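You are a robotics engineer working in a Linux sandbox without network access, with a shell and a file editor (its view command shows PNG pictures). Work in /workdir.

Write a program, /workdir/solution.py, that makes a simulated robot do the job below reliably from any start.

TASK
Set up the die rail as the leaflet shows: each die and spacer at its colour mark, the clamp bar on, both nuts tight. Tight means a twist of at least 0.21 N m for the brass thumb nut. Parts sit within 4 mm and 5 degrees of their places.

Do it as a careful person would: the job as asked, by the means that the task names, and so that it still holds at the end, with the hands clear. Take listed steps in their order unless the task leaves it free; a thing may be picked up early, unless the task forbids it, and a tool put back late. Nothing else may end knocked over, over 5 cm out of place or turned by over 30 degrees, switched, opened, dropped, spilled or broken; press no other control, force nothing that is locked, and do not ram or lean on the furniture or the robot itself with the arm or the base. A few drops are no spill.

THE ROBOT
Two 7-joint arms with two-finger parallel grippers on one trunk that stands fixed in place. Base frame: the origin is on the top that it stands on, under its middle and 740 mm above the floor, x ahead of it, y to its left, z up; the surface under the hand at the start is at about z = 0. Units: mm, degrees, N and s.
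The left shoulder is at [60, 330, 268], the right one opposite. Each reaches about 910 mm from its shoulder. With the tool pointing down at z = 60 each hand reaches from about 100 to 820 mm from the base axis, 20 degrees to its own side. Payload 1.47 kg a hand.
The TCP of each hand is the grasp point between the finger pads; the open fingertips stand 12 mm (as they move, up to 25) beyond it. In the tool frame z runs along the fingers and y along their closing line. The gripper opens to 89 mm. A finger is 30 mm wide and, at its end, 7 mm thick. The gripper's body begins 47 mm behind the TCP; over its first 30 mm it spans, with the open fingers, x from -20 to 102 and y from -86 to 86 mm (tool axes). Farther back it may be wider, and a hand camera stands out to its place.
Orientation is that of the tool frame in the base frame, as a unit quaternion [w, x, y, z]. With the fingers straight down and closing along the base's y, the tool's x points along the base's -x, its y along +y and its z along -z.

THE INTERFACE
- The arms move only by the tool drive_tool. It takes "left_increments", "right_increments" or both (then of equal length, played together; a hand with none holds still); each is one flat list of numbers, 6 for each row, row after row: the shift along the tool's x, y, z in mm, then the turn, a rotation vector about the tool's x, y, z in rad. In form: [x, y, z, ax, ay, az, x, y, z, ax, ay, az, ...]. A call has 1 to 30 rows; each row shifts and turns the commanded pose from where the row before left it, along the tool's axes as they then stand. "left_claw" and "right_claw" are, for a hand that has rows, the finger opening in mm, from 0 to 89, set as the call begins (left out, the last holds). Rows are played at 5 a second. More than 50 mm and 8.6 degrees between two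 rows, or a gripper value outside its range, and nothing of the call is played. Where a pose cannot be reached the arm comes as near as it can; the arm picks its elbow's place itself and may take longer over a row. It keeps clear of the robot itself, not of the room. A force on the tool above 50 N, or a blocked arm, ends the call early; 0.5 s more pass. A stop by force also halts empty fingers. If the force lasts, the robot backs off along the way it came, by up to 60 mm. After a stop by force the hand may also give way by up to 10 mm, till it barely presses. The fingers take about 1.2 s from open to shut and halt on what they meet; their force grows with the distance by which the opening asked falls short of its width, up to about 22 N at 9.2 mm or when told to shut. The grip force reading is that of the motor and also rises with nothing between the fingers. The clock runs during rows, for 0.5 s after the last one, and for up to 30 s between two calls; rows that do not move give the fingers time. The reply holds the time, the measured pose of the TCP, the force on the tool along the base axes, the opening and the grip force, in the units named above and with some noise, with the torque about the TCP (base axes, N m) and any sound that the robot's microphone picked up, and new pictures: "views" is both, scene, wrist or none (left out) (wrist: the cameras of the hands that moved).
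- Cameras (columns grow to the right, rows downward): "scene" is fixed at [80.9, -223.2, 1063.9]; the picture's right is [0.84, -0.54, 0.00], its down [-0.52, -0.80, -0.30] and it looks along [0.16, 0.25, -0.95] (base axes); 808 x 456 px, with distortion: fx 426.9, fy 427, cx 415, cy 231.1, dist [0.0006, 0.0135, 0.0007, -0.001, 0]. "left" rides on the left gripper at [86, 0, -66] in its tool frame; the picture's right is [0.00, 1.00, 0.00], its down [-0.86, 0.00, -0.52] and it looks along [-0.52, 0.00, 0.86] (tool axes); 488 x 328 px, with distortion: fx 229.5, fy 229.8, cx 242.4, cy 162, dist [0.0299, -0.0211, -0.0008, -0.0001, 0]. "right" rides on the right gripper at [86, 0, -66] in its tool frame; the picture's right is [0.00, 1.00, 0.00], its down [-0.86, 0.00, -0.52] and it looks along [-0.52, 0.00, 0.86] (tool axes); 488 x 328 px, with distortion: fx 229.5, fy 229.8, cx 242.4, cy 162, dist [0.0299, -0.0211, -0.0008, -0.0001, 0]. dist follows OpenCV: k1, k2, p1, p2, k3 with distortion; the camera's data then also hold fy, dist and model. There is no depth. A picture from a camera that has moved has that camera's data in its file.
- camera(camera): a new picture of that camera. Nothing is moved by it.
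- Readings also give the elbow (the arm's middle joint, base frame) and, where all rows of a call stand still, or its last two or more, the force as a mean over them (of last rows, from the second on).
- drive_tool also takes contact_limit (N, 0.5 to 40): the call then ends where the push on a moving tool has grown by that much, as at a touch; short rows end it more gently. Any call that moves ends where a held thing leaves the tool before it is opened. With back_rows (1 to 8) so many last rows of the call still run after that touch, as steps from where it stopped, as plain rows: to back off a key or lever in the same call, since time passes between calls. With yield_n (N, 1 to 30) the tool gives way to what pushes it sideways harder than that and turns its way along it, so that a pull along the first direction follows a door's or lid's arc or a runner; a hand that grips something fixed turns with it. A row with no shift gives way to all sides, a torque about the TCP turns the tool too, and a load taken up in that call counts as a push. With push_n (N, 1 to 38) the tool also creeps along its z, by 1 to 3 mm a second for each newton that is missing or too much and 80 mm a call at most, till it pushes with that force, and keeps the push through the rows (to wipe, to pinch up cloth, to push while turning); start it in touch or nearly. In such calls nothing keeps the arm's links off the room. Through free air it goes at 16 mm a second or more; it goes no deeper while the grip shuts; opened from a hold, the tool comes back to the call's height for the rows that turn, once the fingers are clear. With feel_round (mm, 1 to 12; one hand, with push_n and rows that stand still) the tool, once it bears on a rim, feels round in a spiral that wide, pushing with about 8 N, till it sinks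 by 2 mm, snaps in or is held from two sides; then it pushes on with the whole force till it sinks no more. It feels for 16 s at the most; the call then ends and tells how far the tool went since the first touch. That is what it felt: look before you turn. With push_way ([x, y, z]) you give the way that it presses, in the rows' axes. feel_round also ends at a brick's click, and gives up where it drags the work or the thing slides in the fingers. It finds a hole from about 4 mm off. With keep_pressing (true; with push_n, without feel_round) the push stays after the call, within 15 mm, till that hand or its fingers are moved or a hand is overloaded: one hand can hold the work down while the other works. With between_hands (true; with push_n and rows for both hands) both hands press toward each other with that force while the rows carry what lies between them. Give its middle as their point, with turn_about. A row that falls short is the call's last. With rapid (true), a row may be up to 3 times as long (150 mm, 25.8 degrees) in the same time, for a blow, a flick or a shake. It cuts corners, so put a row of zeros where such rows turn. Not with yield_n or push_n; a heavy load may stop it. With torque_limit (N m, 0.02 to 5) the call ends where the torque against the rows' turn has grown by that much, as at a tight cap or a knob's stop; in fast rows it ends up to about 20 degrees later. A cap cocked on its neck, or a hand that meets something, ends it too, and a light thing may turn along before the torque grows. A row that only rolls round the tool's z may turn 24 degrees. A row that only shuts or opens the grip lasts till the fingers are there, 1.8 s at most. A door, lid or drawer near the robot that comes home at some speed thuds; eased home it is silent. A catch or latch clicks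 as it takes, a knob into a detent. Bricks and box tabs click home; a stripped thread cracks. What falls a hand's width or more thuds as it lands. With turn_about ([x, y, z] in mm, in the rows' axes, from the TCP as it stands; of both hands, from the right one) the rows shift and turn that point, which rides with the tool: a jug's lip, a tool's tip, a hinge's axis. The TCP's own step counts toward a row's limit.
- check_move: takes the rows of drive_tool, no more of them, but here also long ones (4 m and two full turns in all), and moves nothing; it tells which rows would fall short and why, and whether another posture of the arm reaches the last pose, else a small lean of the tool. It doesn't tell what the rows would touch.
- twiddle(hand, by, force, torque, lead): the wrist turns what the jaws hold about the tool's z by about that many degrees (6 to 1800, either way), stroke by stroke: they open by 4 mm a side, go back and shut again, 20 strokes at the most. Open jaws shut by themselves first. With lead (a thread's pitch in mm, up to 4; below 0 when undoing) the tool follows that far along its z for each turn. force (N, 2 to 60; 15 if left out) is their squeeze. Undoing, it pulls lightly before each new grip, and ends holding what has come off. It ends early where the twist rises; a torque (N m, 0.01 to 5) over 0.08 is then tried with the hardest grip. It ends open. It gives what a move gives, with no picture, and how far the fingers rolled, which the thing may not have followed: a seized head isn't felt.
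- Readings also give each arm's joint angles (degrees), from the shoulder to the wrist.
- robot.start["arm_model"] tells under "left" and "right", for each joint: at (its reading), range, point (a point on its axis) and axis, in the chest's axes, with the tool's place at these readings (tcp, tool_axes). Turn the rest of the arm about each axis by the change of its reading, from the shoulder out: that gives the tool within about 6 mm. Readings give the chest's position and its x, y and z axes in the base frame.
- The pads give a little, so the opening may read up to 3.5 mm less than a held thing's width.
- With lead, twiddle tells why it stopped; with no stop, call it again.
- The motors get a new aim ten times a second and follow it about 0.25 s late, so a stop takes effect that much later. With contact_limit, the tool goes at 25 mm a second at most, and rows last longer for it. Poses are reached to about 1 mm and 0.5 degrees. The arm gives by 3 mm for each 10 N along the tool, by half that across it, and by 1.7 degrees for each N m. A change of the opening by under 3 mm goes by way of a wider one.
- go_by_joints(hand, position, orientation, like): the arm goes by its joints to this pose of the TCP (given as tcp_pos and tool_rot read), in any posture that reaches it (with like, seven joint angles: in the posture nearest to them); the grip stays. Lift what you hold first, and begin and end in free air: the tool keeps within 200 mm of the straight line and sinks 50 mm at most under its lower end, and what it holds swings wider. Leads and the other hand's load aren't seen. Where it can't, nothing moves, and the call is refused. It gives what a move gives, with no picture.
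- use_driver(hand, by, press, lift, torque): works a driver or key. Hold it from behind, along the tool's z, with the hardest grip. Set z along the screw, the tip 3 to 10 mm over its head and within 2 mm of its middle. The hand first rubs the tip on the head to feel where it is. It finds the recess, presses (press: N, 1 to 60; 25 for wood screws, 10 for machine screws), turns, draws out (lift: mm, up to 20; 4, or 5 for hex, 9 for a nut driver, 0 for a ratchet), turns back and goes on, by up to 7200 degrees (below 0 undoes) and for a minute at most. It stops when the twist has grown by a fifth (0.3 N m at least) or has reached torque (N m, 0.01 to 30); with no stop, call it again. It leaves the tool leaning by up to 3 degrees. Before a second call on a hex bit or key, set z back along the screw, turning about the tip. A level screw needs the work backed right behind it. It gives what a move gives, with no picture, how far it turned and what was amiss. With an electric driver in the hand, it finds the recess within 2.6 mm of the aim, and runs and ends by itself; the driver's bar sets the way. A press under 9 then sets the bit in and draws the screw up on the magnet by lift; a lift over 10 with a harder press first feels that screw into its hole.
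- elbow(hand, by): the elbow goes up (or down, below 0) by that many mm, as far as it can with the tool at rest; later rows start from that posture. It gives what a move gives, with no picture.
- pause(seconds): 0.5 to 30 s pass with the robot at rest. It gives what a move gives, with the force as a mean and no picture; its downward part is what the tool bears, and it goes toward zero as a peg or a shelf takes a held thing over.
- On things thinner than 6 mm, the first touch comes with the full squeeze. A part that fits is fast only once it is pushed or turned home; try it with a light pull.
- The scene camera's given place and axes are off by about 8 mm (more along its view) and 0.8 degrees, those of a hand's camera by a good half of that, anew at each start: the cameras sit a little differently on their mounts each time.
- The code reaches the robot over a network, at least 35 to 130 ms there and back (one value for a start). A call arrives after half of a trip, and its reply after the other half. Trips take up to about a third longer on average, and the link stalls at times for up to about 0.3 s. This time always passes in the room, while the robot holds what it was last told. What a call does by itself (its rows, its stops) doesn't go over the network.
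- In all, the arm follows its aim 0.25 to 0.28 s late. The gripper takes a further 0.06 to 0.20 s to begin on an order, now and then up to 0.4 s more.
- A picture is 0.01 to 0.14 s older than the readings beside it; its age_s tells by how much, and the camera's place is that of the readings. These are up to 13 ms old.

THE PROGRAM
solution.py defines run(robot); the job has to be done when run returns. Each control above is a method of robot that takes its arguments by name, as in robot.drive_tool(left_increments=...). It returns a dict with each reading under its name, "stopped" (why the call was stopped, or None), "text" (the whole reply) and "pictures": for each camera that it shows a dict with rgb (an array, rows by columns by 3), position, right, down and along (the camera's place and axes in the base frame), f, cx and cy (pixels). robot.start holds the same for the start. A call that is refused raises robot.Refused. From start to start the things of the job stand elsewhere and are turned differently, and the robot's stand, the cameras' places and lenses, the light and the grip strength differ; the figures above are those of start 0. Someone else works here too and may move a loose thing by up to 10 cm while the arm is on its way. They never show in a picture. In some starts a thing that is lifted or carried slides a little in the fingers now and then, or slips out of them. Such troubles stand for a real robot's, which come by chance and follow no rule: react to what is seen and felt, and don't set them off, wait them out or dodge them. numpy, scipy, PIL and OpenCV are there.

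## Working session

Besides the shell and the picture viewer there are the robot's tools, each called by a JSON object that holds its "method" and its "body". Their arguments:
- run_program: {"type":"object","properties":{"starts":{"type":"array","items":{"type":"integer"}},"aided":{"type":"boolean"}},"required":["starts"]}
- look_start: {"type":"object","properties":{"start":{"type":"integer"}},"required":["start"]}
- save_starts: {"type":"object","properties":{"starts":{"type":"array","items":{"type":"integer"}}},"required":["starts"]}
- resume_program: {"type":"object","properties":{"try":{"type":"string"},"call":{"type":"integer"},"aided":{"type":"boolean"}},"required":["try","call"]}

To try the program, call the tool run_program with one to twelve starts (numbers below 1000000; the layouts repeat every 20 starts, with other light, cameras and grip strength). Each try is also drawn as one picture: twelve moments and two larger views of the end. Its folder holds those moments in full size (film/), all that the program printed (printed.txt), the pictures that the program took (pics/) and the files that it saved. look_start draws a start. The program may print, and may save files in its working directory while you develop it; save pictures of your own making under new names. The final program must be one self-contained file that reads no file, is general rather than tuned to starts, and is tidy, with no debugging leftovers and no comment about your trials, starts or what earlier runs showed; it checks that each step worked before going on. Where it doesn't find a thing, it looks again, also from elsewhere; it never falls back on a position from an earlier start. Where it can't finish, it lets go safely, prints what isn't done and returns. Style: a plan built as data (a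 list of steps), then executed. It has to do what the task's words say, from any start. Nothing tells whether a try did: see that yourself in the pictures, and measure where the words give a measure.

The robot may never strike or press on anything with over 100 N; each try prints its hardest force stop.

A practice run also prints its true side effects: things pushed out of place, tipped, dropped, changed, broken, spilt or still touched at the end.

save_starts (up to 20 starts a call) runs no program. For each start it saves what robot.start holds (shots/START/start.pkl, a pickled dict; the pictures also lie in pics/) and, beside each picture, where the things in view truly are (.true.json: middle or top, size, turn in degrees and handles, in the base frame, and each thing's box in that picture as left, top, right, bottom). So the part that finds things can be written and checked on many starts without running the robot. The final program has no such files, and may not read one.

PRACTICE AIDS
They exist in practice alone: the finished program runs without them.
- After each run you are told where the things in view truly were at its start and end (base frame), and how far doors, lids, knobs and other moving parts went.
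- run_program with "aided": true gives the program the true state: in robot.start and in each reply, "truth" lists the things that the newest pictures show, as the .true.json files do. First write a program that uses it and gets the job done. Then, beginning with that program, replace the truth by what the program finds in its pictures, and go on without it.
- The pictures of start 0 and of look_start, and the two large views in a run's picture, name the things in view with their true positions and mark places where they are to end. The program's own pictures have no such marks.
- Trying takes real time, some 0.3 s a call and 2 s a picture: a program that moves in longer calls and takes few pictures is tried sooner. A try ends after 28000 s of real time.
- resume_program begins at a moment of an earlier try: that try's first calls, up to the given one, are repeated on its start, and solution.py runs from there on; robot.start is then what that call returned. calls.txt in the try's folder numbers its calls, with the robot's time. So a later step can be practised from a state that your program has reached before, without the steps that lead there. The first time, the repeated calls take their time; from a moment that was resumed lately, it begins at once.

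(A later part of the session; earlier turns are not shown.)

```bash
cd /workdir; grep -n -B12 -A22 "IDENT \[ 460. -401.   21.\] spacer" runs/043_start80/log.txt | grep -E "IDENT|STEP" | cut -c1-200; grep -E "IDENT" runs/043_start80/log.txt | cut -c1-200; sed -n 1,200p src/e_match.py
```

```text
45-IDENT [376. 345.  36.] purple die -> ['purple die at [376.5 342.7  35.6] yaw 85.4 lean 0.0 | err [-0.5 -0.3 -0.4] dyaw -0.6 tilt 0']
50-IDENT [137. 125.  28.] green die -> ['green die at [135.6 124.7  26.2] yaw -11.5 lean 0.0 | err [-0.4 -0.3  0.2] dyaw -0.5 tilt 0']
57:IDENT [ 460. -401.   21.] spacer -> []
63-IDENT [302. 349.  29.] spacer -> ['spacer at [301.8 348.3  30.1] yaw 85.7 lean 0.0 | err [-0.2 -0.7  0.1] dyaw -0.3 tilt 0']
69-IDENT [ 308. -405.   28.] yellow die -> ['yellow die at [ 307.7 -404.5   26.2] yaw 15.3 lean 0.0 | err [-0.3 -0.5  0.2] dyaw 0.3 tilt 0']
75-IDENT [445. 219.  28.] white die -> ['white die at [445.8 219.4  26. ] yaw 125.6 lean 0.0 | err [-0.2 -0.6  0. ] dyaw -0.4 tilt 0']
IDENT [ 564. -326.   30.] blue die -> ['red die at [ 562.3 -325.4   26. ] yaw -179.8 lean 0.0 | err [ 0.3  0.6 -0. ] dyaw 0.2 tilt 0']
IDENT [376. 345.  36.] purple die -> ['purple die at [376.5 342.7  35.6] yaw 85.4 lean 0.0 | err [-0.5 -0.3 -0.4] dyaw -0.6 tilt 0']
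IDENT [137. 125.  28.] green die -> ['green die at [135.6 124.7  26.2] yaw -11.5 lean 0.0 | err [-0.4 -0.3  0.2] dyaw -0.5 tilt 0']
IDENT [ 460. -401.   21.] spacer -> []
IDENT [302. 349.  29.] spacer -> ['spacer at [301.8 348.3  30.1] yaw 85.7 lean 0.0 | err [-0.2 -0.7  0.1] dyaw -0.3 tilt 0']
IDENT [ 308. -405.   28.] yellow die -> ['yellow die at [ 307.7 -404.5   26.2] yaw 15.3 lean 0.0 | err [-0.3 -0.5  0.2] dyaw 0.3 tilt 0']
IDENT [445. 219.  28.] white die -> ['white die at [445.8 219.4  26. ] yaw 125.6 lean 0.0 | err [-0.2 -0.6  0. ] dyaw -0.4 tilt 0']
IDENT [496.  51.  15.] thumb nut -> ['thumb nut at [495.7  47.9  10.2] yaw 143.6 lean 0.0 | err [-0.3 -0.1 -0.8] dyaw -73.4 tilt 0']
IDENT [ 493. -132.   12.] thumb nut -> ['thumb nut at [ 494.8 -132.8   11. ] yaw -169.8 lean 0.0 | err [-0.2  0.2  0. ] dyaw 11.2 tilt 0']
IDENT [ 288. -307.   34.] blue die -> ['blue die at [ 284.3 -309.7   35.8] yaw -86.0 lean 0.0 | err [-0.7 -0.7 -0.2] dyaw 0.0 tilt 0']
IDENT [550. 152.  20.] spacer -> []
IDENT [ 550. -140.   22.] spacer -> []
IDENT [ 537. -426.   22.] spacer -> ['spacer at [ 536.6 -426.1   20.2] yaw 3.9 lean 0.0 | err [-0.4 -0.1  0.2] dyaw -0.1 tilt 0']
IDENT [ 313. -402.   25.] yellow die -> ['yellow die at [ 307.9 -405.5   25.8] yaw -163.8 lean 0.0 | err [-0.1 -0.5 -0.2] dyaw 0.2 tilt 0']
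# ---------------------------------------------------------------- matching shapes

class Evidence:
    """What some pictures say about the poses of one shape, with the other things standing where they are."""

    def __init__(self, views, shape, others):
        self.views, self.shape, self.others = views, shape, others
        materials, self.layer = np.unique(shape.skin[3], return_inverse=True)
        self.sharp, self.blurred = [], {}
        for view in views:
            depth, behind = view.render(others)
            usual = np.full(depth.shape, -9, np.float32)
            for index in np.unique(behind):
                where = cv2.resize(cv2.dilate(np.uint8(behind == index), None), view.size)
                usual = np.where(where, np.maximum(usual, view.likeness(MATERIALS[index])), usual)
            unclear = np.isin(behind, [MATERIALS.index("any"), MATERIALS.index("paper")])
            trust = cv2.resize(np.float32(1 - unclear), view.size)
            odds = [np.tanh((view.likeness(name) - usual) / 4) * trust * (name != "any") for name in materials]
            odds = [np.minimum(each, 3 * each) if shape is LEAFLET else each for each in odds]
            self.sharp.append((depth, np.vstack(odds).astype(np.float32), view.grain()))

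    def maps(self, blur):
        """Each view's depth, the odds for the shape's materials, and edges, blurred by so many pixels."""
        if blur not in self.blurred:
            self.blurred = {blur: [(depth, cv2.GaussianBlur(odds, (0, 0), blur),
                                    cv2.GaussianBlur(grain, (0, 0), blur) * (0.6 + 0.4 * blur))
                                   for depth, odds, grain in self.sharp]}
        return self.blurred[blur]

    def terms(self, poses, blur, count):
        """For each pose: the area in view, how much of it has the right colours, and the length of matching edges."""
        shape, shuffle = self.shape, np.random.default_rng(0).permutation
        skin, rim = shuffle(len(shape.skin[0]))[:count], shuffle(len(shape.outline[0]))[:count]
        points, normals, areas = (np.float32(part[skin]) for part in shape.skin[:3])
        areas *= np.where(np.isin(shape.skin[3][skin], list(dict(ROW))), 2.5, 1)
        pieces, ways, lengths = (np.float32(shape.outline[i][rim]) for i in (0, 1, 4))
        skin_shows, rim_shows = shape.sights[0][:, skin], shape.sights[1][:, rim]
        middles = apply(poses, shape.middle)
        result = np.zeros((3, len(poses)))
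        for view, (depth, odds, grain) in zip(self.views, self.maps(blur)):
            framed = np.flatnonzero(view.frames(middles, -0.8 * shape.radius))
            for rows in np.array_split(framed, 1 + len(framed) * count // 60000) if len(framed) else ():
                lens = np.float32(view.projection @ poses[rows]).transpose(1, 0, 2)
                eyes = np.float32(np.einsum("nab,na->nb", poses[rows, :3, :3], view.eye - poses[rows, :3, 3]))
                sector = ((eyes - shape.middle) @ DIRECTIONS.T).argmax(1)

                def look_up(places):
                    u, v, z = lens[..., :3] @ places.T + lens[..., 3:]
                    z = np.maximum(z, 20)
                    u, v = u / z, v / z
                    return u, v, z, cv2.remap(depth, u, v, cv2.INTER_NEAREST) + 3 > z

                u, v, z, free = look_up(points)
                facing = np.maximum(eyes @ normals.T - (points * normals).sum(1), 0)
                weight = facing * areas * (free & skin_shows[sector]) * (4e4 / (z * z * z))
                votes = cv2.remap(odds, u, v + np.float32(self.layer[skin] * len(depth)), cv2.INTER_LINEAR)
                result[:2, rows] += weight.sum(1), (weight * votes).sum(1)

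                u, v, z, free = look_up(pieces)
                du, dv, dz = lens[..., :3] @ ways.T
                du, dv = du - u * dz, dv - v * dz
                edges = cv2.remap(grain, u, v, cv2.INTER_LINEAR)
                along = ((du * du - dv * dv) * edges[..., 0] + 2 * du * dv * edges[..., 1]) / (np.hypot(du, dv) + 1)
                result[2, rows] += (along * lengths * (free & rim_shows[sector]) * (175 / (z * z))).sum(1)
        return result * np.array([[len(shape.skin[0]) / len(skin)]] * 2 + [[len(shape.outline[0]) / len(rim)]])

    def score(self, poses, blur=0.7, count=400):
        _, colours, edges = self.terms(poses, blur, count)
        sunk = np.maximum(0, -1 - apply(poses, self.shape.corners)[..., 2].min(-1))
        return (colours + 3 * edges) * np.exp(-sunk / 25)

    def merit(self, poses):
        """The score, lessened where the shape would hang in the air or reach into another thing."""
        points = apply(poses, self.shape.cloud)
        gap = np.minimum(clearance(self.others, points), points[..., 2].min(-1))
        return self.score(poses) * (1 - 0.03 * np.clip(abs(gap) - 2, 0, 5))

    def agreement(self, poses, blur=0.7, count=600):
        """The mean vote on what shows of the shape, from -1 to 1; near 0 if little of it shows."""
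        area, colours, _ = self.terms(poses, blur, count)
        return colours / (area + 0.03 * self.shape.skin[2].sum())

    def conviction(self, pose):
        """The agreement in colours, counted more or less by how well the edges match; black shows them less."""
        area, _, edges = self.terms(pose[None], 0.7, 600)[:, 0]
        fair = (1.8 if "black" in self.shape.skin[3] else 3.7) * np.sqrt(area + 1)
        return self.agreement(pose[None])[0] * np.clip(edges / fair, 0, 2)

    def weighted(self, poses, blur=0.7, count=400):
        """A score for comparing far places, which does not favour the ones that fill more of the pictures."""
        area, colours, edges = self.terms(poses, blur, count)
        return (colours + 3 * edges) / np.sqrt(area + 100) * (colours / (area + 100)).clip(0)

    def best(self, poses, scores, keep, apart):
        """The best poses that differ from each other by so many mm or degrees."""
        chosen = []
        middles = apply(poses, self.shape.middle)
        while len(chosen) < keep and np.isfinite(scores.max()):
            chosen.append(scores.argmax())
            agree = np.einsum("nab,tab->nt", poses[:, :3, :3], (poses[chosen[-1]] @ self.shape.twins)[:, :3, :3]).max(1)
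            scores[(norm(middles - middles[chosen[-1]], axis=1) < apart[0])
                   & (agree > 1 + 2 * np.cos(np.radians(apart[1])) - 1e-6)] = -np.inf
        return poses[chosen]

    def climb(self, poses, spread, blurs=(2, 2, 2, 1.2, 1.2, 1.2, 0.7, 0.7), basis=np.eye(6), count=150):
        """Improve each pose by ever smaller random steps; returns the poses, best first, and their scores."""
        random = np.random.default_rng(1)
        for i, blur in enumerate(blurs):
            steps = random.normal(size=(len(poses), 48, len(basis))) @ basis * spread * 0.72 ** i
            steps[:, 0] = 0
            middles = apply(poses, self.shape.middle)
            trials = nudge(poses[:, None], steps, middles[:, None])
            ranks = np.argsort(-self.score(trials.reshape(-1, 4, 4), blur, count).reshape(len(poses), -1))[:, :5]
            poses = nudge(poses, np.array([0.4, 0.25, 0.15, 0.12, 0.08]) @ np.take_along_axis(
                steps, ranks[..., None], 1), middles)
        scores = self.score(poses)
        return poses[np.argsort(-scores)], np.sort(scores)[::-1]

    def polish(self, pose, basis=np.eye(6)):
        pivot = apply(pose, self.shape.middle)
        steps = fit_edges(self.views, self.shape, [depth for depth, *_ in self.sharp],
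                          lambda trial, _: nudge(pose, trial @ basis, pivot), np.full(len(basis), 2.0))
        return nudge(pose, steps @ basis, pivot)


ON_TABLE = np.eye(6)[2:5]       # the steps that leave a thing standing as it does


def spread_out(attitudes, places, yaws):
    return (shift(places)[:, None, None] @ turn(Z, yaws)[:, None] @ attitudes).reshape(-1, 4, 4)


def find_large(evidence, places, yaws):
    """The pose of a large thing that stands upright near one of these places."""
    poses = spread_out(evidence.shape.rests[:1], places, yaws)
    poses = poses[np.argsort(-evidence.score(poses, 4, 30))[:2500]]
    poses = evidence.best(poses, evidence.weighted(poses, 4, 200), 6, (40, 10))
    basis = np.eye(6)[2:] if evidence.shape is BAR else ON_TABLE
    for blurs in (4, 4, 4), (2, 2, 2, 1.2, 1.2, 1.2, 0.7, 0.7):
        poses = evidence.climb(poses, np.array([0, 0, 2.5, 8, 8, 4]), blurs, basis, 300)[0]
        poses = evidence.best(poses, evidence.weighted(poses), 2, (5, 2))
    return evidence.polish(poses[0], basis)


def find_place(evidence, places):
    """The likeliest middle of a small part, among these places."""
    shape = evidence.shape
    poses = np.vstack([spread_out(shape.rests[[0]], places, [0, 45, 90, 135]),
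                       spread_out(shape.rests[[2]], places, [0, 90])])
    poses = evidence.best(poses, evidence.score(poses, 3, 36), 6, (45, 180))
    poses = evidence.climb(poses, np.array([15, 15, 15, 4, 4, 4]), count=80)[0]
    return apply(poses[evidence.weighted(poses).argmax()], shape.middle)


def find_attitude(evidence, middle, reaches=(7, 4)):
    """The pose and merit of a small part, resting on the table or in any attitude, its middle near a point."""
    shape, spread = evidence.shape, np.array([7, 7, 7, 3, 3, 3])
    places = middle * (1, 1, 0) + grid(range(-10, 11, 5), range(-10, 11, 5), [0])
    resting = [spread_out(rest[None], places, np.arange(0, 360, 15)) for rest in shape.rests]
    resting = np.vstack([evidence.best(poses, evidence.score(poses, 2, 80), 3, (30, 25)) for poses in resting])
    found = resting = evidence.climb(resting, spread, basis=ON_TABLE)[0]
    tilts = grid([0, 34, 68, 103, 140, 180], [0] if shape is NUT else [0, -35, 35, 70])
    attitudes = turn(Y, tilts[:, 1]) @ turn(X, tilts[:, 0]) @ shift(-shape.middle)
    for i, reach in enumerate(reaches):
        places = middle + reach * np.vstack([np.zeros(3), np.eye(3), -np.eye(3)])
        poses = spread_out(attitudes, places, np.arange(7 * i, 360, 15))
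        poses = evidence.best(poses, evidence.score(poses, 2, 80), 10, (30, 25))
        found = np.vstack([found, evidence.climb(poses, spread)[0]])
        middle = apply(found[evidence.merit(found).argmax()], shape.middle)
    poses = evidence.best(found, evidence.merit(found), 5, (2, 6))
    poses = np.vstack([resting[:1], evidence.climb(poses, spread / 2, (1.2, 1.2, 0.7, 0.7, 0.7), count=300)[0]])
    merits = evidence.merit(poses)
    return poses[merits.argmax()], merits.max()


def find_bar(evidence, knob):
    """The pose and merit of the clamp bar in any attitude, the middle of its knob near a point."""
    yaws, pitches, rolls = grid(range(0, 180, 3), range(-8, 9, 4), range(0, 360, 30)).T
    attitudes = turn(Z, yaws) @ turn(Y, pitches) @ turn(X, rolls) @ shift(-KNOB.middle)
    poses = spread_out(attitudes, knob + 4 * np.vstack([np.zeros(3), np.eye(3), -np.eye(3)]), [0])
    poses = poses[np.argsort(-evidence.score(poses, 3, 60))[:2000]]
    poses = evidence.best(poses, evidence.score(poses, 2), 10, (30, 20))
    for spread, keep in (np.array([10, 1.5, 1.5, 3, 3, 3]), 4), (np.array([5, 0.6, 0.6, 2, 1.5, 1.5]), 1):
        poses = np.vstack([evidence.climb(pose[None], 1, basis=spread[:, None] * np.kron(np.eye(2), pose[:3, :3].T),
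                                          count=400)[0] for pose in poses])
        poses = evidence.best(poses, evidence.merit(poses), keep, (2, 4))
    return poses[0], evidence.merit(poses)[0]


def settled(shape, pose):
    """The pose set exactly upright if it nearly is; the longer a thing is, the more clearly it shows its lean."""
    if lean(pose) > {NUT: 9, BAR: 1}.get(shape, 2.5):
        return pose
    return nudge(pose, np.r_[unit(np.cross(pose[:3, 2], Z)) * lean(pose), 0, 0, 0], apply(pose, shape.middle))
```

```bash
cd /workdir; sed -n 28,155p src/a_shapes.py; cat src/d_views.py
```

```text
# ---------------------------------------------------------------- poses

X, Y, Z = np.eye(3)


def unit(vectors):
    return vectors / (norm(vectors, axis=-1, keepdims=True) + 1e-12)


def grid(*axes):
    return np.stack(np.meshgrid(*axes, indexing="ij"), -1).reshape(-1, len(axes)).astype(float)


def frame(axes=np.eye(3), origin=(0, 0, 0)):
    axes, origin = np.asarray(axes, float), np.asarray(origin, float)
    pose = np.zeros(np.broadcast_shapes(axes.shape[:-2], origin.shape[:-1]) + (4, 4))
    pose[..., :3, :3], pose[..., :3, 3], pose[..., 3, 3] = axes, origin, 1
    return pose


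def shift(*origin):
    return frame(origin=origin if len(origin) == 3 else origin[0])


def spin(vectors):
    """The rotation matrices of rotation vectors in degrees."""
    angle = np.radians(norm(vectors, axis=-1))[..., None, None]
    cross = np.cross(np.eye(3), unit(vectors)[..., None, :])
    return np.eye(3) + np.sin(angle) * cross + (1 - np.cos(angle)) * cross @ cross


def turn(axis, degrees):
    return frame(spin(np.asarray(degrees, float)[..., None] * axis))


def twist(pose):
    """The rotation vector of a pose, in degrees."""
    return np.degrees(Rotation.from_matrix(pose[..., :3, :3]).as_rotvec())


def apply(pose, points):
    return points @ np.swapaxes(pose[..., :3, :3], -1, -2) + (
        pose[..., None, :3, 3] if np.ndim(points) > 1 else pose[..., :3, 3])


def nudge(pose, steps, pivot):
    """The pose turned about a point by steps[:3] (degrees) and shifted by steps[3:]."""
    axes = spin(steps[..., :3])
    return frame(axes, pivot + steps[..., 3:] - (axes @ pivot[..., None])[..., 0]) @ pose


def difference(start, end):
    """The steps that nudge one pose onto another, about its origin."""
    return np.r_[twist(end @ inv(start)), end[:3, 3] - start[:3, 3]]


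def lean(pose):
    """The angle between a pose's z axis and the vertical, in degrees."""
    return np.degrees(np.arccos(np.clip(pose[..., 2, 2], -1, 1)))


# ---------------------------------------------------------------- shapes

DIRECTIONS = (turn(Z, 137.508 * np.arange(200)) @ turn(Y, np.degrees(np.arccos(np.linspace(-1, 1, 200)))))[:, :3, 2]


class Solid:
    """A convex outline drawn out along an axis. A thin one is a label on another solid."""

    def __init__(self, outline, low, high, material, axis=2):
        outline = np.array(outline, float)
        order = np.argsort([a for a in range(3) if a != axis] + [axis])
        self.rims = [np.c_[outline, np.full(len(outline), h)][:, order] for h in sorted((low, high))]
        self.corners = np.vstack(self.rims)
        self.low, self.high = self.corners.min(0), self.corners.max(0)
        way = np.eye(3)[axis]
        walls = unit(np.cross(np.roll(self.rims[0], -1, 0) - self.rims[0], way))
        walls *= np.sign(walls[0] @ (self.rims[0][0] - self.corners.mean(0)))
        self.normals = np.vstack([walls, -way, way])
        self.offsets = (self.normals @ self.corners.T).max(1)
        self.material = material
        self.thin = (self.high - self.low).min() < 0.5

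    def distance(self, points):
        """Below zero inside; outside, never more than the true distance."""
        gap = (self.normals @ points.T - self.offsets[:, None]).max(0)
        return np.where(gap > 0, np.maximum(gap, norm(points - points.clip(self.low, self.high), axis=1)), gap)

    def cast(self, eye, rays):
        """After how many of their lengths the rays meet the solid."""
        slope = (self.normals @ rays.T).astype(np.float32) + 1e-9
        crossing = (self.offsets - self.normals @ eye).astype(np.float32)[:, None] / slope
        enter, leave = np.where(slope < 0, crossing, 0).max(0), np.where(slope > 0, crossing, np.inf).min(0)
        return np.where((enter > 0) & (enter < leave), enter, np.inf)

    def edges(self):
        """Each edge's two ends and the normals of the faces that meet there."""
        count = len(self.rims[0])
        for i in range(count):
            yield self.rims[0][i], self.rims[1][i], self.normals[(i - 1) % count], self.normals[i]
            for side, rim in enumerate(self.rims):
                yield rim[i], rim[(i + 1) % count], self.normals[i], self.normals[count + side]

    def patches(self, spacing):
        """Points spread over the faces, with their normals and areas."""
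        for normal, offset in zip(self.normals, self.offsets):
            corners = self.corners[abs(self.corners @ normal - offset) < 1e-6]
            first = unit(corners[1] - corners[0])
            axes = np.array([first, np.cross(normal, first)])
            low, size = (corners @ axes.T).min(0), np.ptp(corners @ axes.T, axis=0)
            if size.min() > 0.5:
                counts = np.maximum(1, np.round(size / spacing)).astype(int)
                cells = low + grid(*[(np.arange(n) + 0.5) / n for n in counts]) * size
                points = cells @ axes + normal * offset
                yield points[self.distance(points) < 1e-6], normal, np.prod(size / counts)

    def cloud(self, spacing):
        """Points on the edges and faces, for collision tests."""
        edges = [np.linspace(start, end, 2 + int(norm(end - start) / spacing))[1:-1] for start, end, *_ in self.edges()]
        return np.vstack([self.corners] + edges + [points for points, *_ in self.patches(1.6 * spacing)])


def box(x0, x1, y0, y1, z0, z1, material):
    return Solid([(x0, y0), (x1, y0), (x1, y1), (x0, y1)], z0, z1, material)


def peg(x, y, radius, z0, z1, material, sides=12):
    angles = (np.arange(sides) + 0.5) * 2 * np.pi / sides
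# ---------------------------------------------------------------- pictures

# How each material looks next to the mat: clusters of (share, middle, spread) in the logarithms of
# red over green, blue over green and brightness. Upright steel and black faces mirror the mat.
LOOKS = {
    "any": [],
    "mat": [(0.94, (0, 0, 0), (0.024, 0.02, 0.19)), (0.06, (0.02, 0.01, -0.55), (0.035, 0.025, 0.35))],
    "wood": [(0.7, (0.28, 0.08, 0.66), (0.03, 0.03, 0.22)), (0.3, (0.28, 0.04, -0.17), (0.05, 0.04, 0.3))],
    "rail": [(0.75, (0.23, 0.21, -0.32), (0.025, 0.025, 0.38)), (0.25, (0.13, 0.14, -1.4), (0.1, 0.09, 0.4))],
    "paper": [(1, (0.24, 0.09, 0.36), (0.025, 0.03, 0.42))],
    "steel": [(0.6, (0.25, 0.15, 0.08), (0.028, 0.027, 0.45)), (0.15, (0.25, 0.13, -0.27), (0.08, 0.11, 0.3)),
              (0.25, (0.06, 0.03, -0.56), (0.045, 0.03, 0.22))],
    "black": [(0.4, (0.23, 0.16, -0.46), (0.025, 0.022, 0.25)), (0.6, (0.19, 0.1, -1.18), (0.075, 0.04, 0.28))],
    "brass": [(0.65, (0.45, -0.76, -0.03), (0.05, 0.16, 0.33)), (0.2, (0.28, -0.73, -0.77), (0.09, 0.32, 0.25)),
              (0.15, (0.27, -0.37, 0.74), (0.06, 0.18, 0.2))],
    "blue": [(0.6, (-0.15, 0.63, -0.53), (0.1, 0.06, 0.36)), (0.4, (0.03, 0.5, -0.33), (0.07, 0.07, 0.34))],
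    "white": [(1, (0.23, 0.1, 0.35), (0.025, 0.03, 0.37))],
    "red": [(0.5, (1.13, 0.06, -0.68), (0.17, 0.04, 0.28)), (0.5, (0.92, 0.1, -0.06), (0.2, 0.035, 0.3))],
    "green": [(0.55, (-0.32, -0.27, -0.33), (0.09, 0.06, 0.37)), (0.45, (-0.57, -0.42, -0.8), (0.09, 0.05, 0.25))],
    "yellow": [(0.6, (0.43, -1.0, -0.52), (0.04, 0.21, 0.27)), (0.4, (0.39, -0.59, 0.07), (0.04, 0.16, 0.33))],
    "purple": [(0.6, (0.69, 0.78, -0.3), (0.08, 0.09, 0.35)), (0.4, (0.52, 0.57, -0.2), (0.08, 0.1, 0.33))]}
MATERIALS = list(LOOKS)
TINTS = np.arange(-1, 1.7, 0.015), np.arange(-1.7, 1.2, 0.015), np.arange(-2.6, 1.6, 0.12)
LINK = Shape([peg(0, 0, 62, -55, 55, "any", 8)], 50.0)


@lru_cache(None)
def likeness_table(material):
    """For all the TINTS, the logarithm of their likelihood on this material, in twelfths."""
    density = np.full([len(axis) for axis in TINTS], 0.02, np.float32)
    for share, middle, spread in LOOKS[material]:
        bells = [np.float32(np.exp(-0.5 * ((axis - m) / s) ** 2) / (2.507 * s))
                 for axis, m, s in zip(TINTS, middle, spread)]
        density += share * np.einsum("i,j,k->ijk", *bells)
    return np.int8(np.round(12 * np.log(density))).ravel()


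def sample(image, pixels, method=cv2.INTER_LINEAR):
    """An image's values at a table of pixels; zero outside."""
    return cv2.remap(image, np.asarray(pixels, np.float32), None, method)


class View:
    """A picture of a hand's camera, free of distortion, and where the robot stood when it was taken."""

    def __init__(self, arm, other):
        picture = arm.picture()
        axes = Rotation.from_matrix(np.transpose([picture["right"], picture["down"], picture["along"]])).as_matrix()
        self.arm, self.tool = arm, frame(axes @ MOUNT[:3, :3].T, arm.pose[:3, 3])
        self.lens = np.array([[picture["f"], 0, picture["cx"]], [0, picture["fy"], picture["cy"]], [0, 0, 1]])
        self.size = picture["rgb"].shape[1::-1]
        maps = cv2.initUndistortRectifyMap(self.lens, np.array(picture["dist"]), None, self.lens, self.size, cv2.CV_32F)
        self.rgb = cv2.remap(np.asarray(picture["rgb"], np.uint8), *maps, cv2.INTER_CUBIC, None, cv2.BORDER_REPLICATE)
        self.robot = [Thing("hand", gripper(round(max(each.opening, 12))), pose)
                      for each, pose in ((arm, self.tool), (other, other.pose))]
        self.robot += [Thing("link", LINK, shift(centre))
                       for each in (arm, other) for centre in each.chain.balls(each.joints)]

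    @property
    def pose(self):
        return self.tool @ self.arm.mount

    @property
    def eye(self):
        return self.pose[:3, 3]

    @property
    def projection(self):
        return self.lens @ inv(self.pose)[:3]

    def project(self, points):
        """The pixels and depths of points."""
        seen = apply(self.projection, points)
        return seen[..., :2] / np.maximum(seen[..., 2:], 1), seen[..., 2]

    def rays(self, pixels):
        return np.c_[pixels, np.ones(len(pixels))] @ (self.pose[:3, :3] @ inv(self.lens)).T

    def on_level(self, pixels, height):
        rays = self.rays(pixels)
        return self.eye + rays * ((height - self.eye[2]) / np.minimum(rays[:, 2:], -1e-3))

    def frames(self, points, border=0):
        pixels, depth = self.project(points)
        return (depth > 20) & (pixels > border).all(-1) & (pixels < np.subtract(self.size, border)).all(-1)

    def render(self, things):
        """The depth of the robot and the things, grown a little, and their materials at half size."""
        rows, columns = self.size[1] // 2, self.size[0] // 2
        rays = self.rays(2 * grid(range(rows), range(columns))[:, ::-1] + 0.5).reshape(rows, columns, 3)
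        depth, material = np.full((rows, columns), 9999, np.float32), np.zeros((rows, columns), np.uint8)
        for thing in self.robot + things:
            projection, eye = self.projection @ thing.pose, apply(inv(thing.pose), self.eye)
            for solid in thing.shape.solids:
                corners = apply(projection, solid.corners)
                pixels = corners[:, :2] / np.maximum(corners[:, 2:], 1) / 2
                (left, top), (right, bottom) = np.clip([pixels.min(0) - 1, pixels.max(0) + 2], 0, (columns, rows))
                window = np.s_[int(top):int(bottom), int(left):int(right)]
                if corners[:, 2].max() > 20 and depth[window].size:
                    hit = solid.cast(eye, rays[window].reshape(-1, 3) @ thing.pose[:3, :3]).reshape(depth[window].shape)
                    material[window][hit < depth[window]] = MATERIALS.index(solid.material)
                    depth[window] = np.minimum(depth[window], hit)
        depth = cv2.resize(cv2.erode(depth, None), self.size, interpolation=cv2.INTER_NEAREST)
        depth[:3] = depth[-3:] = depth[:, :3] = depth[:, -3:] = 0
        return depth, material

    def shows(self, points, depth):
        pixels, far = self.project(points)
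        return (far > 20) & (far < sample(depth, pixels[None], cv2.INTER_NEAREST)[0] + 2)

    @cached_property
    def tints(self):
        """Each pixel's colour next to the mat's, as its index among the TINTS."""
        pixels = self.rgb[::4, ::4].reshape(-1, 3).astype(np.float32)
        red, green, blue = pixels.T
        mat = pixels[(green > 1.06 * red) & (green > 1.03 * blue) & (green > 50)]
        mat = np.median(mat, axis=0) if len(mat) > 200 else np.float32([85, 108, 91])
        logs = cv2.log(self.rgb.astype(np.float32) + 8) - np.log(mat + 8)
        tints = cv2.split(cv2.transform(logs, np.array([[1, -1, 0], [0, -1, 1], [1 / 3, 1 / 3, 1 / 3]])))
        cells = [np.searchsorted((axis[1:] + axis[:-1]) / 2, tint) for axis, tint in zip(TINTS, tints)]
        return np.int32(np.ravel_multi_index(cells, [len(axis) for axis in TINTS]))

    def likeness(self, material):
        """The logarithm of each pixel's likelihood if it shows this material."""
        return likeness_table(material)[self.tints] / np.float32(12)

    def grain(self):
        """For each pixel, how clearly an edge runs there, times the cosine and sine of twice its direction."""
        image = cv2.GaussianBlur(np.sqrt(self.rgb.astype(np.float32)), (0, 0), 0.7)
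        across, down = (cv2.Sobel(image, -1, *order) for order in ((1, 0), (0, 1)))
        xx, yy, xy = (cv2.transform(product, np.ones((1, 3))) for product in (across ** 2, down ** 2, across * down))
        return cv2.merge([(yy - xx) / (xx + yy + 8), -2 * xy / (xx + yy + 8)])

    def blobs(self, colour):
        """The middles of the patches of a strong colour, in pixels."""
        hue, saturation, value = cv2.split(cv2.cvtColor(self.rgb, cv2.COLOR_RGB2HSV))
        middle, spread = {"blue": (222, 20), "red": (358, 15), "yellow": (48, 13), "purple": (285, 24)}[colour]
        mask = (abs((2.0 * hue - middle + 180) % 360 - 180) < spread) & (saturation > 85) & (value > 45)
        outlines = cv2.findContours(mask.astype(np.uint8), cv2.RETR_EXTERNAL, cv2.CHAIN_APPROX_SIMPLE)[0]
        moments = [cv2.moments(cv2.convexHull(outline)) for outline in outlines]
        return np.array([(m["m10"] / m["m00"], m["m01"] / m["m00"]) for m in moments if m["m00"] > 25]).reshape(-1, 2)

    def nearest_edges(self, pixels, normals, reach):
        """How far along each normal the best edge lies, and how strong it is."""
        image = cv2.GaussianBlur(self.rgb.astype(np.float32), (0, 0), 0.5)
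        offsets = np.arange(-reach - 1, reach + 1.01, 0.25)
        lines = pixels[:, None] + offsets[:, None] * normals[:, None]
        along = (normals[:, ::-1] * (1, -1))[:, None]
        profiles = sum(sample(image, lines + side * along, cv2.INTER_CUBIC) for side in (-1, 0, 1)) / 3
        slopes, offsets = norm(profiles[:, 4:] - profiles[:, :-4], axis=2), offsets[3:-3]
        before, here, after = slopes[:, :-2], slopes[:, 1:-1], slopes[:, 2:]
        merit = np.where((here >= after) & (here > before), here * np.exp(-0.5 * (offsets / reach) ** 2), 0)
        best = np.arange(len(pixels)), merit.argmax(1)
        between = (before - after)[best] / np.minimum((before - 2 * here + after)[best], -1e-6)
        return offsets[best[1]] + 0.125 * between.clip(-1, 1), np.where(merit[best] > 0, here[best], 0)


def fit_edges(views, shape, depths, place, slack, reaches=(2.5, 2, 1.5)):
    """The steps for which place(steps, view) lays the shape's edges on those in the pictures."""
    steps = np.zeros(len(slack))
    for reach in reaches:
        matches = []
        for view, depth in zip(views, depths):
            pose = place(steps, view)
            seen = shape.seen_edges(apply(inv(pose), view.eye)) & view.shows(apply(pose, shape.outline[0]), depth)
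            if seen.any():
                points, ways, lengths = (shape.outline[i][seen] for i in (0, 1, 4))
                pixels = view.project(apply(pose, points))[0]
                along = view.project(apply(pose, points + ways * lengths[:, None]))[0] - pixels
                normals = unit(along[:, ::-1] * (1, -1))
                offsets, strengths = view.nearest_edges(pixels, normals, reach)
                weights = np.sqrt(np.clip((strengths - 3) / 22, 0, 1) * np.minimum(1, norm(along, axis=1) / 4))
                found = pixels + offsets[:, None] * normals
                if reach <= 2:
                    across = abs(found @ normals.T - (pixels * normals).sum(1))
                    beside = abs(found @ unit(along).T - (pixels * unit(along)).sum(1)) < 0.5 * norm(along, axis=1) + 1
                    rivals = beside & (abs(normals @ normals.T) > 0.9) & (across < abs(offsets)[:, None] - 0.2)
                    weights[rivals.any(1)] = 0
                matches.append((view, points, found, normals * weights[:, None]))

        def misfit(trial):
            return np.concatenate([0.3 * trial / slack] + [
                ((view.project(apply(place(trial, view), points))[0] - pixels) * normals).sum(1)
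                for view, points, pixels, normals in matches])

        steps = least_squares(misfit, steps, loss="cauchy", f_scale=0.2 * reach, max_nfev=8).x
    return steps


def slide(pose, steps, pivot):
    """The pose turned about the vertical by steps[0] and shifted along the table by steps[1:3]."""
    return nudge(pose, np.array([0, 0, *steps[:3], 0]), pivot)


STRONG_MARKS = {colour: np.array([x, MARK_Y, SEAT]) for (colour, _), x in zip(ROW, MARKS)
                if colour in ("blue", "red", "yellow", "purple")}


def find_rail(views):
    """The rail's rough pose from its row of colour marks, or None."""
    spots = [{colour: view.on_level(view.blobs(colour), SEAT) for colour in STRONG_MARKS} for view in views]
    best, most = None, 2.0
    for seen, (one, two) in itertools.product(spots, itertools.combinations(STRONG_MARKS, 2)):
        for start, end in itertools.product(seen[one], seen[two]):
            if abs(norm(end - start) / norm(STRONG_MARKS[two] - STRONG_MARKS[one]) - 1) > 0.08:
                continue
            pose = (shift((start + end) / 2) @ turn(Z, np.degrees(np.arctan2(*(end - start)[1::-1])))
                    @ shift(-(STRONG_MARKS[one] + STRONG_MARKS[two]) / 2))
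            hits = np.array([[norm(each[colour] - apply(pose, mark), axis=1).min(initial=99)
                              for colour, mark in STRONG_MARKS.items()] for each in spots])
            support = np.exp(-(hits / 22) ** 2).sum()
            if support > most and (hits < 10).all(1).any():
                best, most = pose, support
    return best


def calibrate(views, arms, rail, others):
    """Find how each camera sits on its mount, and the rail's exact pose, from pictures of the rail."""
    slack = np.r_[3, 30, 30, np.tile([0.7, 0.7, 0.7, 5, 5, 5], len(arms))]

    def mount(steps, arm):
        own = steps[3:].reshape(-1, 6)[arms.index(arm)]
        return arm.mount @ frame(spin(own[:3]), own[3:])

    def place(steps, view):
        return view.pose @ inv(view.tool @ mount(steps, view.arm)) @ slide(rail.pose, steps, rail.middle)

    def accept(steps):
        rail.pose = slide(rail.pose, steps, rail.middle)
        for arm in arms:
            arm.mount = mount(steps, arm)

    matches = []
    for view in views:
        depth = view.render(others)[0]
        for colour, mark in STRONG_MARKS.items():
            blobs, half = view.blobs(colour), dict(ROW)[colour] / 2
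            gaps = norm(view.on_level(blobs, SEAT) - apply(rail.pose, mark), axis=1)
            whole = view.shows(apply(rail.pose, mark + grid([-half - 6, 0, half + 6], [-15, 15], [0])), depth).all()
            if whole and gaps.min(initial=99) < 30:
                matches.append((view, mark, blobs[gaps.argmin()]))

    def misfit(steps):
        return np.concatenate([0.5 * steps / slack] + [
            view.project(apply(place(steps, view), mark))[0] - blob for view, mark, blob in matches])

    steps = least_squares(misfit, np.zeros(len(slack)), loss="soft_l1", f_scale=0.7).x
    errors = norm(misfit(steps)[len(slack):].reshape(-1, 2), axis=1)
    for arm in arms:
        if sum(view.arm is arm and error < 2 for (view, *_), error in zip(matches, errors)) < 7:
            raise Trouble(f"the {arm.side} camera has seen too few of the rail's marks")
    accept(steps)
    accept(fit_edges(views, RAIL, [view.render(others)[0] for view in views], place, slack, (2.5, 2, 1.5, 1.5)))


def find_table(views):
    """The table's top, from where the pictures show the mat."""
    points = np.vstack([view.on_level(4 * np.argwhere(cv2.erode(
        np.uint8(view.likeness("mat")[::4, ::4] > 3), None))[:, ::-1], 0) for view in views])
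    cells = np.unique(np.round(points[norm(points, axis=1) < 1300, :2] / 10), axis=0) * 10
    bounds = []
    for values in cells.T:
        levels, counts = np.unique(values, return_counts=True)
        bounds += list(levels[counts >= 12][[0, -1]] + (-5, 5))
    return Shape([box(*bounds, -200, -8, "mat")], 500.0)
```

{"method": "run_program", "body": {"starts": [101,102,104,106,109,111,112,118], "aided": true}}

```text
start 101: the program ran to its end; ended at 1186 s after 461 calls; force stops 0; side effects: none; picture: runs/044_start101/film.png
truly, at the start (base frame, mm): green-marked die middle [294.0, 284.0, 24.0], turned -168.0 degrees; gap spacer middle [341.0, 450.0, 20.0], turned -7.0 degrees; purple-marked die middle [405.0, 466.0, 26.0], turned -42.0 degrees; white-marked die middle [481.0, 226.0, 26.0], turned -44.0 degrees; yellow-marked die middle [220.0, -199.0, 26.0], turned 102.0 degrees; blue-marked die middle [347.0, -265.0, 36.0], turned -90.0 degrees; gap spacer middle [419.0, -365.0, 20.0], turned -7.0 degrees; red-marked die middle [579.0, -243.0, 26.0], turned 65.0 degrees; clamp bar middle [392.0, 80.0, 35.0], turned -82.0 degrees; brass thumb nut middle [473.0, 167.0, 11.0], turned 154.0 degrees; brass thumb nut middle [477.0, 23.0, 17.0], turned -33.0 degrees; die block middle [385.0, 346.0, 10.0], turned -90.0 degrees; bar rest middle [435.0, 55.0, 8.0], turned -90.0 degrees; leaflet middle [622.0, 42.0, 133.0], turned -91.0 degrees; die block middle [385.0, -265.0, 10.0], turned -90.0 degrees
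truly, at the end (base frame, mm): green-marked die middle [325.0, 9.0, 40.0], turned 90.0 degrees; gap spacer middle [325.0, 91.0, 34.0], turned -90.0 degrees; purple-marked die middle [325.0, -91.0, 40.0], turned -90.0 degrees; white-marked die middle [325.0, 119.0, 40.0], turned -90.0 degrees; yellow-marked die middle [325.0, -54.0, 40.0], turned 90.0 degrees; blue-marked die middle [325.0, 161.0, 40.0], turned -90.0 degrees; gap spacer middle [325.0, -24.0, 34.0], turned 90.0 degrees; red-marked die middle [325.0, 51.0, 40.0], turned 90.0 degrees; clamp bar middle [299.0, 41.0, 54.0], turned -90.0 degrees; brass thumb nut middle [299.0, 227.0, 50.0], turned 142.0 degrees; brass thumb nut middle [299.0, -147.0, 50.0], turned -125.0 degrees; die block middle [385.0, 346.0, 10.0], turned -90.0 degrees
done 2028

start 102: the program ran to its end; ended at 1305 s after 457 calls; force stops 0; side effects: none; picture: runs/044_start102/film.png
truly, at the start (base frame, mm): green-marked die middle [335.0, 514.0, 26.0], turned -12.0 degrees; gap spacer middle [407.0, 486.0, 20.0], turned -121.0 degrees; purple-marked die middle [372.0, 384.0, 36.0], turned -90.0 degrees; white-marked die middle [547.0, 452.0, 26.0], turned 88.0 degrees; yellow-marked die middle [161.0, -196.0, 26.0], turned -168.0 degrees; blue-marked die middle [389.0, -330.0, 26.0], turned -58.0 degrees; gap spacer middle [415.0, -220.0, 30.0], turned -88.0 degrees; red-marked die middle [592.0, -222.0, 26.0], turned 149.0 degrees; clamp bar middle [419.0, 114.0, 36.0], turned -93.0 degrees; brass thumb nut middle [478.0, 147.0, 17.0], turned -93.0 degrees; brass thumb nut middle [489.0, 64.0, 17.0], turned 37.0 degrees; leaflet middle [623.0, 57.0, 133.0], turned -91.0 degrees; bar rest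 middle [448.0, 113.0, 8.0], turned -93.0 degrees; die block middle [334.0, 384.0, 10.0], turned -90.0 degrees; die block middle [378.0, -222.0, 10.0], turned -88.0 degrees
truly, at the end (base frame, mm): green-marked die middle [325.0, 59.0, 40.0], turned -90.0 degrees; gap spacer middle [325.0, 26.0, 34.0], turned 90.0 degrees; purple-marked die middle [325.0, -41.0, 40.0], turned -90.0 degrees; white-marked die middle [325.0, 169.0, 40.0], turned 90.0 degrees; yellow-marked die middle [325.0, -4.0, 40.0], turned -90.0 degrees; blue-marked die middle [325.0, 211.0, 40.0], turned 90.0 degrees; gap spacer middle [325.0, 141.0, 34.0], turned -90.0 degrees; red-marked die middle [325.0, 101.0, 40.0], turned -90.0 degrees; clamp bar middle [299.0, 89.0, 54.0], turned -90.0 degrees; brass thumb nut middle [299.0, -97.0, 50.0], turned -56.0 degrees; brass thumb nut middle [299.0, 277.0, 50.0], turned 18.0 degrees; die block middle [334.0, 384.0, 10.0], turned -90.0 degrees
3 seat (2,) trouble: the fingers did not close on the spacer as expected
done 2185

start 104: the program ran to its end; ended at 1563 s after 691 calls; force stops 0; side effects: none; picture: runs/044_start104/film.png
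truly, at the start (base frame, mm): green-marked die middle [153.0, 168.0, 26.0], turned 138.0 degrees; gap spacer middle [331.0, 302.0, 20.0], turned -115.0 degrees; purple-marked die middle [374.0, 126.0, 25.0], turned 4.0 degrees; white-marked die middle [545.0, 251.0, 13.0], turned -3.0 degrees; yellow-marked die middle [163.0, -260.0, 26.0], turned -35.0 degrees; blue-marked die middle [258.0, -345.0, 26.0], turned 0.0 degrees; gap spacer middle [469.0, -330.0, 19.0], turned -157.0 degrees; red-marked die middle [520.0, -347.0, 18.0], turned 172.0 degrees; clamp bar middle [410.0, -110.0, 36.0], turned -90.0 degrees; brass thumb nut middle [497.0, 13.0, 11.0], turned 89.0 degrees; brass thumb nut middle [487.0, -165.0, 17.0], turned 150.0 degrees; die block middle [386.0, 184.0, 10.0], turned -86.0 degrees; die block middle [380.0, -432.0, 10.0], turned -93.0 degrees; bar rest middle [439.0, -110.0, 8.0], turned -90.0 degrees; leaflet middle [633.0, -107.0, 133.0], turned -91.0 degrees
truly, at the end (base frame, mm): green-marked die middle [325.0, -141.0, 40.0], turned 90.0 degrees; gap spacer middle [325.0, -174.0, 34.0], turned -90.0 degrees; purple-marked die middle [325.0, -240.0, 40.0], turned -90.0 degrees; white-marked die middle [325.0, -31.0, 40.0], turned -90.0 degrees; yellow-marked die middle [325.0, -204.0, 40.0], turned -90.0 degrees; blue-marked die middle [325.0, 11.0, 40.0], turned 90.0 degrees; gap spacer middle [325.0, -59.0, 34.0], turned -90.0 degrees; red-marked die middle [325.0, -99.0, 40.0], turned 90.0 degrees; clamp bar middle [299.0, -109.0, 54.0], turned -90.0 degrees; brass thumb nut middle [299.0, 77.0, 50.0], turned 82.0 degrees; brass thumb nut middle [299.0, -297.0, 50.0], turned 90.0 degrees; die block middle [380.0, -432.0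, 10.0], turned -93.0 degrees
5 seat (4,) trouble: the green die slipped out of the fingers
7 seat (6,) trouble: the yellow die slipped out of the fingers
done 2475

start 106: the program ran to its end; ended at 1239 s after 784 calls; force stops 0; side effects: none; picture: runs/044_start106/film.png
truly, at the start (base frame, mm): green-marked die middle [178.0, 235.0, 26.0], turned -58.0 degrees; gap spacer middle [272.0, 280.0, 20.0], turned -28.0 degrees; purple-marked die middle [335.0, 279.0, 26.0], turned 83.0 degrees; white-marked die middle [423.0, 248.0, 26.0], turned -15.0 degrees; yellow-marked die middle [82.0, -199.0, 26.0], turned 106.0 degrees; blue-marked die middle [288.0, -355.0, 26.0], turned 167.0 degrees; gap spacer middle [413.0, -346.0, 20.0], turned -70.0 degrees; red-marked die middle [459.0, -247.0, 36.0], turned -87.0 degrees; clamp bar middle [356.0, 30.0, 36.0], turned -88.0 degrees; brass thumb nut middle [406.0, -21.0, 17.0], turned 125.0 degrees; brass thumb nut middle [425.0, -75.0, 11.0], turned -161.0 degrees; die block middle [347.0, -254.0, 10.0], turned -87.0 degrees; leaflet middle [580.0, 32.0, 133.0], turned -88.0 degrees; bar rest middle [385.0, 31.0, 8.0], turned -88.0 degrees; die block middle [335.0, 345.0, 10.0], turned -90.0 degrees
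truly, at the end (base frame, mm): green-marked die middle [275.0, 9.0, 40.0], turned -90.0 degrees; gap spacer middle [275.0, 91.0, 34.0], turned 90.0 degrees; purple-marked die middle [275.0, -91.0, 40.0], turned 90.0 degrees; white-marked die middle [275.0, 119.0, 40.0], turned -90.0 degrees; yellow-marked die middle [275.0, -54.0, 40.0], turned -90.0 degrees; blue-marked die middle [275.0, 161.0, 40.0], turned -90.0 degrees; gap spacer middle [275.0, -24.0, 34.0], turned -90.0 degrees; red-marked die middle [275.0, 51.0, 40.0], turned -90.0 degrees; clamp bar middle [249.0, 39.0, 54.0], turned -90.0 degrees; brass thumb nut middle [249.0, 227.0, 50.0], turned 145.0 degrees; brass thumb nut middle [249.0, -147.0, 50.0], turned 177.0 degrees; die block middle [335.0, 345.0, 10.0], turned -90.0 degrees
done 2109

start 109: the program ran to its end; ended at 1192 s after 641 calls; force stops 0; side effects: none; picture: runs/044_start109/film.png
truly, at the start (base frame, mm): green-marked die middle [95.0, 99.0, 26.0], turned 45.0 degrees; gap spacer middle [386.0, 156.0, 30.0], turned -84.0 degrees; purple-marked die middle [350.0, 89.0, 26.0], turned -176.0 degrees; white-marked die middle [433.0, 0.0, 26.0], turned 124.0 degrees; yellow-marked die middle [149.0, -573.0, 26.0], turned 119.0 degrees; blue-marked die middle [174.0, -462.0, 36.0], turned -86.0 degrees; gap spacer middle [353.0, -563.0, 20.0], turned 11.0 degrees; red-marked die middle [536.0, -433.0, 26.0], turned -121.0 degrees; clamp bar middle [349.0, -169.0, 36.0], turned -91.0 degrees; brass thumb nut middle [408.0, -135.0, 17.0], turned -91.0 degrees; brass thumb nut middle [401.0, -258.0, 11.0], turned -112.0 degrees; leaflet middle [582.0, -127.0, 133.0], turned -89.0 degrees; die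 block middle [423.0, 160.0, 10.0], turned -84.0 degrees; bar rest middle [378.0, -170.0, 8.0], turned -91.0 degrees
truly, at the end (base frame, mm): green-marked die middle [275.0, -191.0, 40.0], turned -90.0 degrees; gap spacer middle [275.0, -109.0, 34.0], turned -90.0 degrees; purple-marked die middle [275.0, -291.0, 40.0], turned 90.0 degrees; white-marked die middle [275.0, -81.0, 40.0], turned 90.0 degrees; yellow-marked die middle [275.0, -254.0, 40.0], turned -90.0 degrees; blue-marked die middle [275.0, -39.0, 40.0], turned -90.0 degrees; gap spacer middle [275.0, -224.0, 34.0], turned 90.0 degrees; red-marked die middle [275.0, -149.0, 40.0], turned -90.0 degrees; clamp bar middle [249.0, -159.0, 54.0], turned -90.0 degrees; brass thumb nut middle [249.0, 27.0, 50.0], turned -94.0 degrees; brass thumb nut middle [249.0, -347.0, 50.0], turned -104.0 degrees; die block middle [212.0, -459.0, 10.0], turned -86.0 degrees
5 seat (4,) trouble: no longer in its place: green die
done 2044

start 111: the program ran to its end; ended at 1104 s after 441 calls; force stops 0; side effects: none; picture: runs/044_start111/film.png
truly, at the start (base frame, mm): green-marked die middle [106.0, 60.0, 26.0], turned 75.0 degrees; gap spacer middle [322.0, 166.0, 20.0], turned -62.0 degrees; purple-marked die middle [348.0, 32.0, 26.0], turned -38.0 degrees; white-marked die middle [464.0, 181.0, 26.0], turned 116.0 degrees; yellow-marked die middle [140.0, -478.0, 26.0], turned -85.0 degrees; blue-marked die middle [414.0, -619.0, 26.0], turned -127.0 degrees; gap spacer middle [386.0, -443.0, 20.0], turned 86.0 degrees; red-marked die middle [477.0, -405.0, 26.0], turned 145.0 degrees; clamp bar middle [410.0, -210.0, 36.0], turned -90.0 degrees; brass thumb nut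 middle [468.0, -175.0, 17.0], turned -90.0 degrees; brass thumb nut middle [486.0, -239.0, 17.0], turned -55.0 degrees; leaflet middle [629.0, -210.0, 133.0], turned -90.0 degrees; bar rest middle [439.0, -210.0, 8.0], turned -90.0 degrees; die block middle [385.0, 95.0, 10.0], turned -90.0 degrees; die block middle [385.0, -515.0, 10.0], turned -90.0 degrees
truly, at the end (base frame, mm): green-marked die middle [325.0, -241.0, 40.0], turned 90.0 degrees; gap spacer middle [325.0, -274.0, 34.0], turned -90.0 degrees; purple-marked die middle [325.0, -340.0, 40.0], turned -90.0 degrees; white-marked die middle [325.0, -131.0, 40.0], turned 90.0 degrees; yellow-marked die middle [325.0, -304.0, 40.0], turned 90.0 degrees; blue-marked die middle [325.0, -89.0, 40.0], turned -90.0 degrees; gap spacer middle [325.0, -159.0, 34.0], turned 90.0 degrees; red-marked die middle [325.0, -199.0, 40.0], turned -90.0 degrees; clamp bar middle [299.0, -209.0, 54.0], turned -90.0 degrees; brass thumb nut middle [299.0, -23.0, 50.0], turned -95.0 degrees; brass thumb nut middle [299.0, -397.0, 50.0], turned -56.0 degrees; die block middle [385.0, -515.0, 10.0], turned -90.0 degrees
done 1813

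start 112: the program ran to its end; ended at 1779 s after 710 calls; force stops 0; side effects: none; picture: runs/044_start112/film.png
truly, at the start (base frame, mm): green-marked die middle [149.0, 217.0, 26.0], turned 3.0 degrees; gap spacer middle [189.0, 465.0, 20.0], turned 127.0 degrees; purple-marked die middle [350.0, 330.0, 24.0], turned 5.0 degrees; white-marked die middle [484.0, 318.0, 26.0], turned -2.0 degrees; yellow-marked die middle [438.0, -320.0, 26.0], turned -1.0 degrees; blue-marked die middle [347.0, -215.0, 36.0], turned -90.0 degrees; gap spacer middle [400.0, -136.0, 20.0], turned 151.0 degrees; red-marked die middle [617.0, -193.0, 26.0], turned 68.0 degrees; clamp bar middle [427.0, 113.0, 36.0], turned -88.0 degrees; brass thumb nut middle [375.0, 265.0, 11.0], turned 8.0 degrees; brass thumb nut middle [499.0, 80.0, 17.0], turned 65.0 degrees; die block middle [385.0, -215.0, 10.0], turned -90.0 degrees; die block middle [385.0, 395.0, 10.0], turned -90.0 degrees; bar rest middle [456.0, 114.0, 8.0], turned -88.0 degrees; leaflet middle [629.0, 90.0, 133.0], turned -90.0 degrees
truly, at the end (base frame, mm): green-marked die middle [325.0, 59.0, 40.0], turned -90.0 degrees; gap spacer middle [325.0, 26.0, 34.0], turned -90.0 degrees; purple-marked die middle [325.0, -41.0, 40.0], turned 90.0 degrees; white-marked die middle [325.0, 169.0, 40.0], turned 90.0 degrees; yellow-marked die middle [325.0, -4.0, 40.0], turned 90.0 degrees; blue-marked die middle [325.0, 211.0, 40.0], turned -90.0 degrees; gap spacer middle [325.0, 141.0, 34.0], turned 90.0 degrees; red-marked die middle [325.0, 101.0, 40.0], turned 90.0 degrees; clamp bar middle [299.0, 89.0, 54.0], turned -90.0 degrees; brass thumb nut middle [299.0, -97.0, 50.0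], turned 61.0 degrees; brass thumb nut middle [299.0, 277.0, 50.0], turned 24.0 degrees; die block middle [385.0, 395.0, 10.0], turned -90.0 degrees
5 seat (4,) trouble: the green die slipped out of the fingers
5 seat (4,) trouble: the green die slipped out of the fingers
5 seat (4,) trouble: the green die slipped out of the fingers
11 screw_nut (1,) trouble: no longer in its place: thumb nut
done 2942

start 118: the program ran to its end; ended at 1302 s after 595 calls; force stops 0; side effects: none; picture: runs/044_start118/film.png
truly, at the start (base frame, mm): green-marked die middle [213.0, 271.0, 26.0], turned 157.0 degrees; gap spacer middle [333.0, 335.0, 20.0], turned -46.0 degrees; purple-marked die middle [420.0, 425.0, 36.0], turned -80.0 degrees; white-marked die middle [474.0, 326.0, 26.0], turned 83.0 degrees; yellow-marked die middle [116.0, -206.0, 26.0], turned 173.0 degrees; blue-marked die middle [176.0, -101.0, 26.0], turned 48.0 degrees; gap spacer middle [392.0, -147.0, 20.0], turned 99.0 degrees; red-marked die middle [487.0, -143.0, 18.0], turned -173.0 degrees; clamp bar middle [410.0, 90.0, 36.0], turned -90.0 degrees; brass thumb nut middle [464.0, 34.0, 17.0], turned -140.0 degrees; brass thumb nut middle [471.0, -74.0, 11.0], turned -135.0 degrees; leaflet middle [623.0, 133.0, 133.0], turned -91.0 degrees; die block middle [383.0, 419.0, 10.0], turned -80.0 degrees; bar rest middle [439.0, 90.0, 8.0], turned -90.0 degrees; die block middle [400.0, -233.0, 10.0], turned -97.0 degrees
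truly, at the end (base frame, mm): green-marked die middle [325.0, 59.0, 40.0], turned 90.0 degrees; gap spacer middle [325.0, 141.0, 34.0], turned -90.0 degrees; purple-marked die middle [325.0, -41.0, 40.0], turned -90.0 degrees; white-marked die middle [325.0, 169.0, 40.0], turned 90.0 degrees; yellow-marked die middle [325.0, -4.0, 40.0], turned 90.0 degrees; blue-marked die middle [325.0, 211.0, 40.0], turned 90.0 degrees; gap spacer middle [325.0, 26.0, 34.0], turned 90.0 degrees; red-marked die middle [325.0, 101.0, 40.0], turned 90.0 degrees; clamp bar middle [299.0, 89.0, 54.0], turned -90.0 degrees; brass thumb nut middle [299.0, 277.0, 50.0], turned -165.0 degrees; brass thumb nut middle [299.0, -97.0, 50.0], turned -145.0 degrees; die block middle [383.0, 419.0, 10.0], turned -80.0 degrees
done 2273
```

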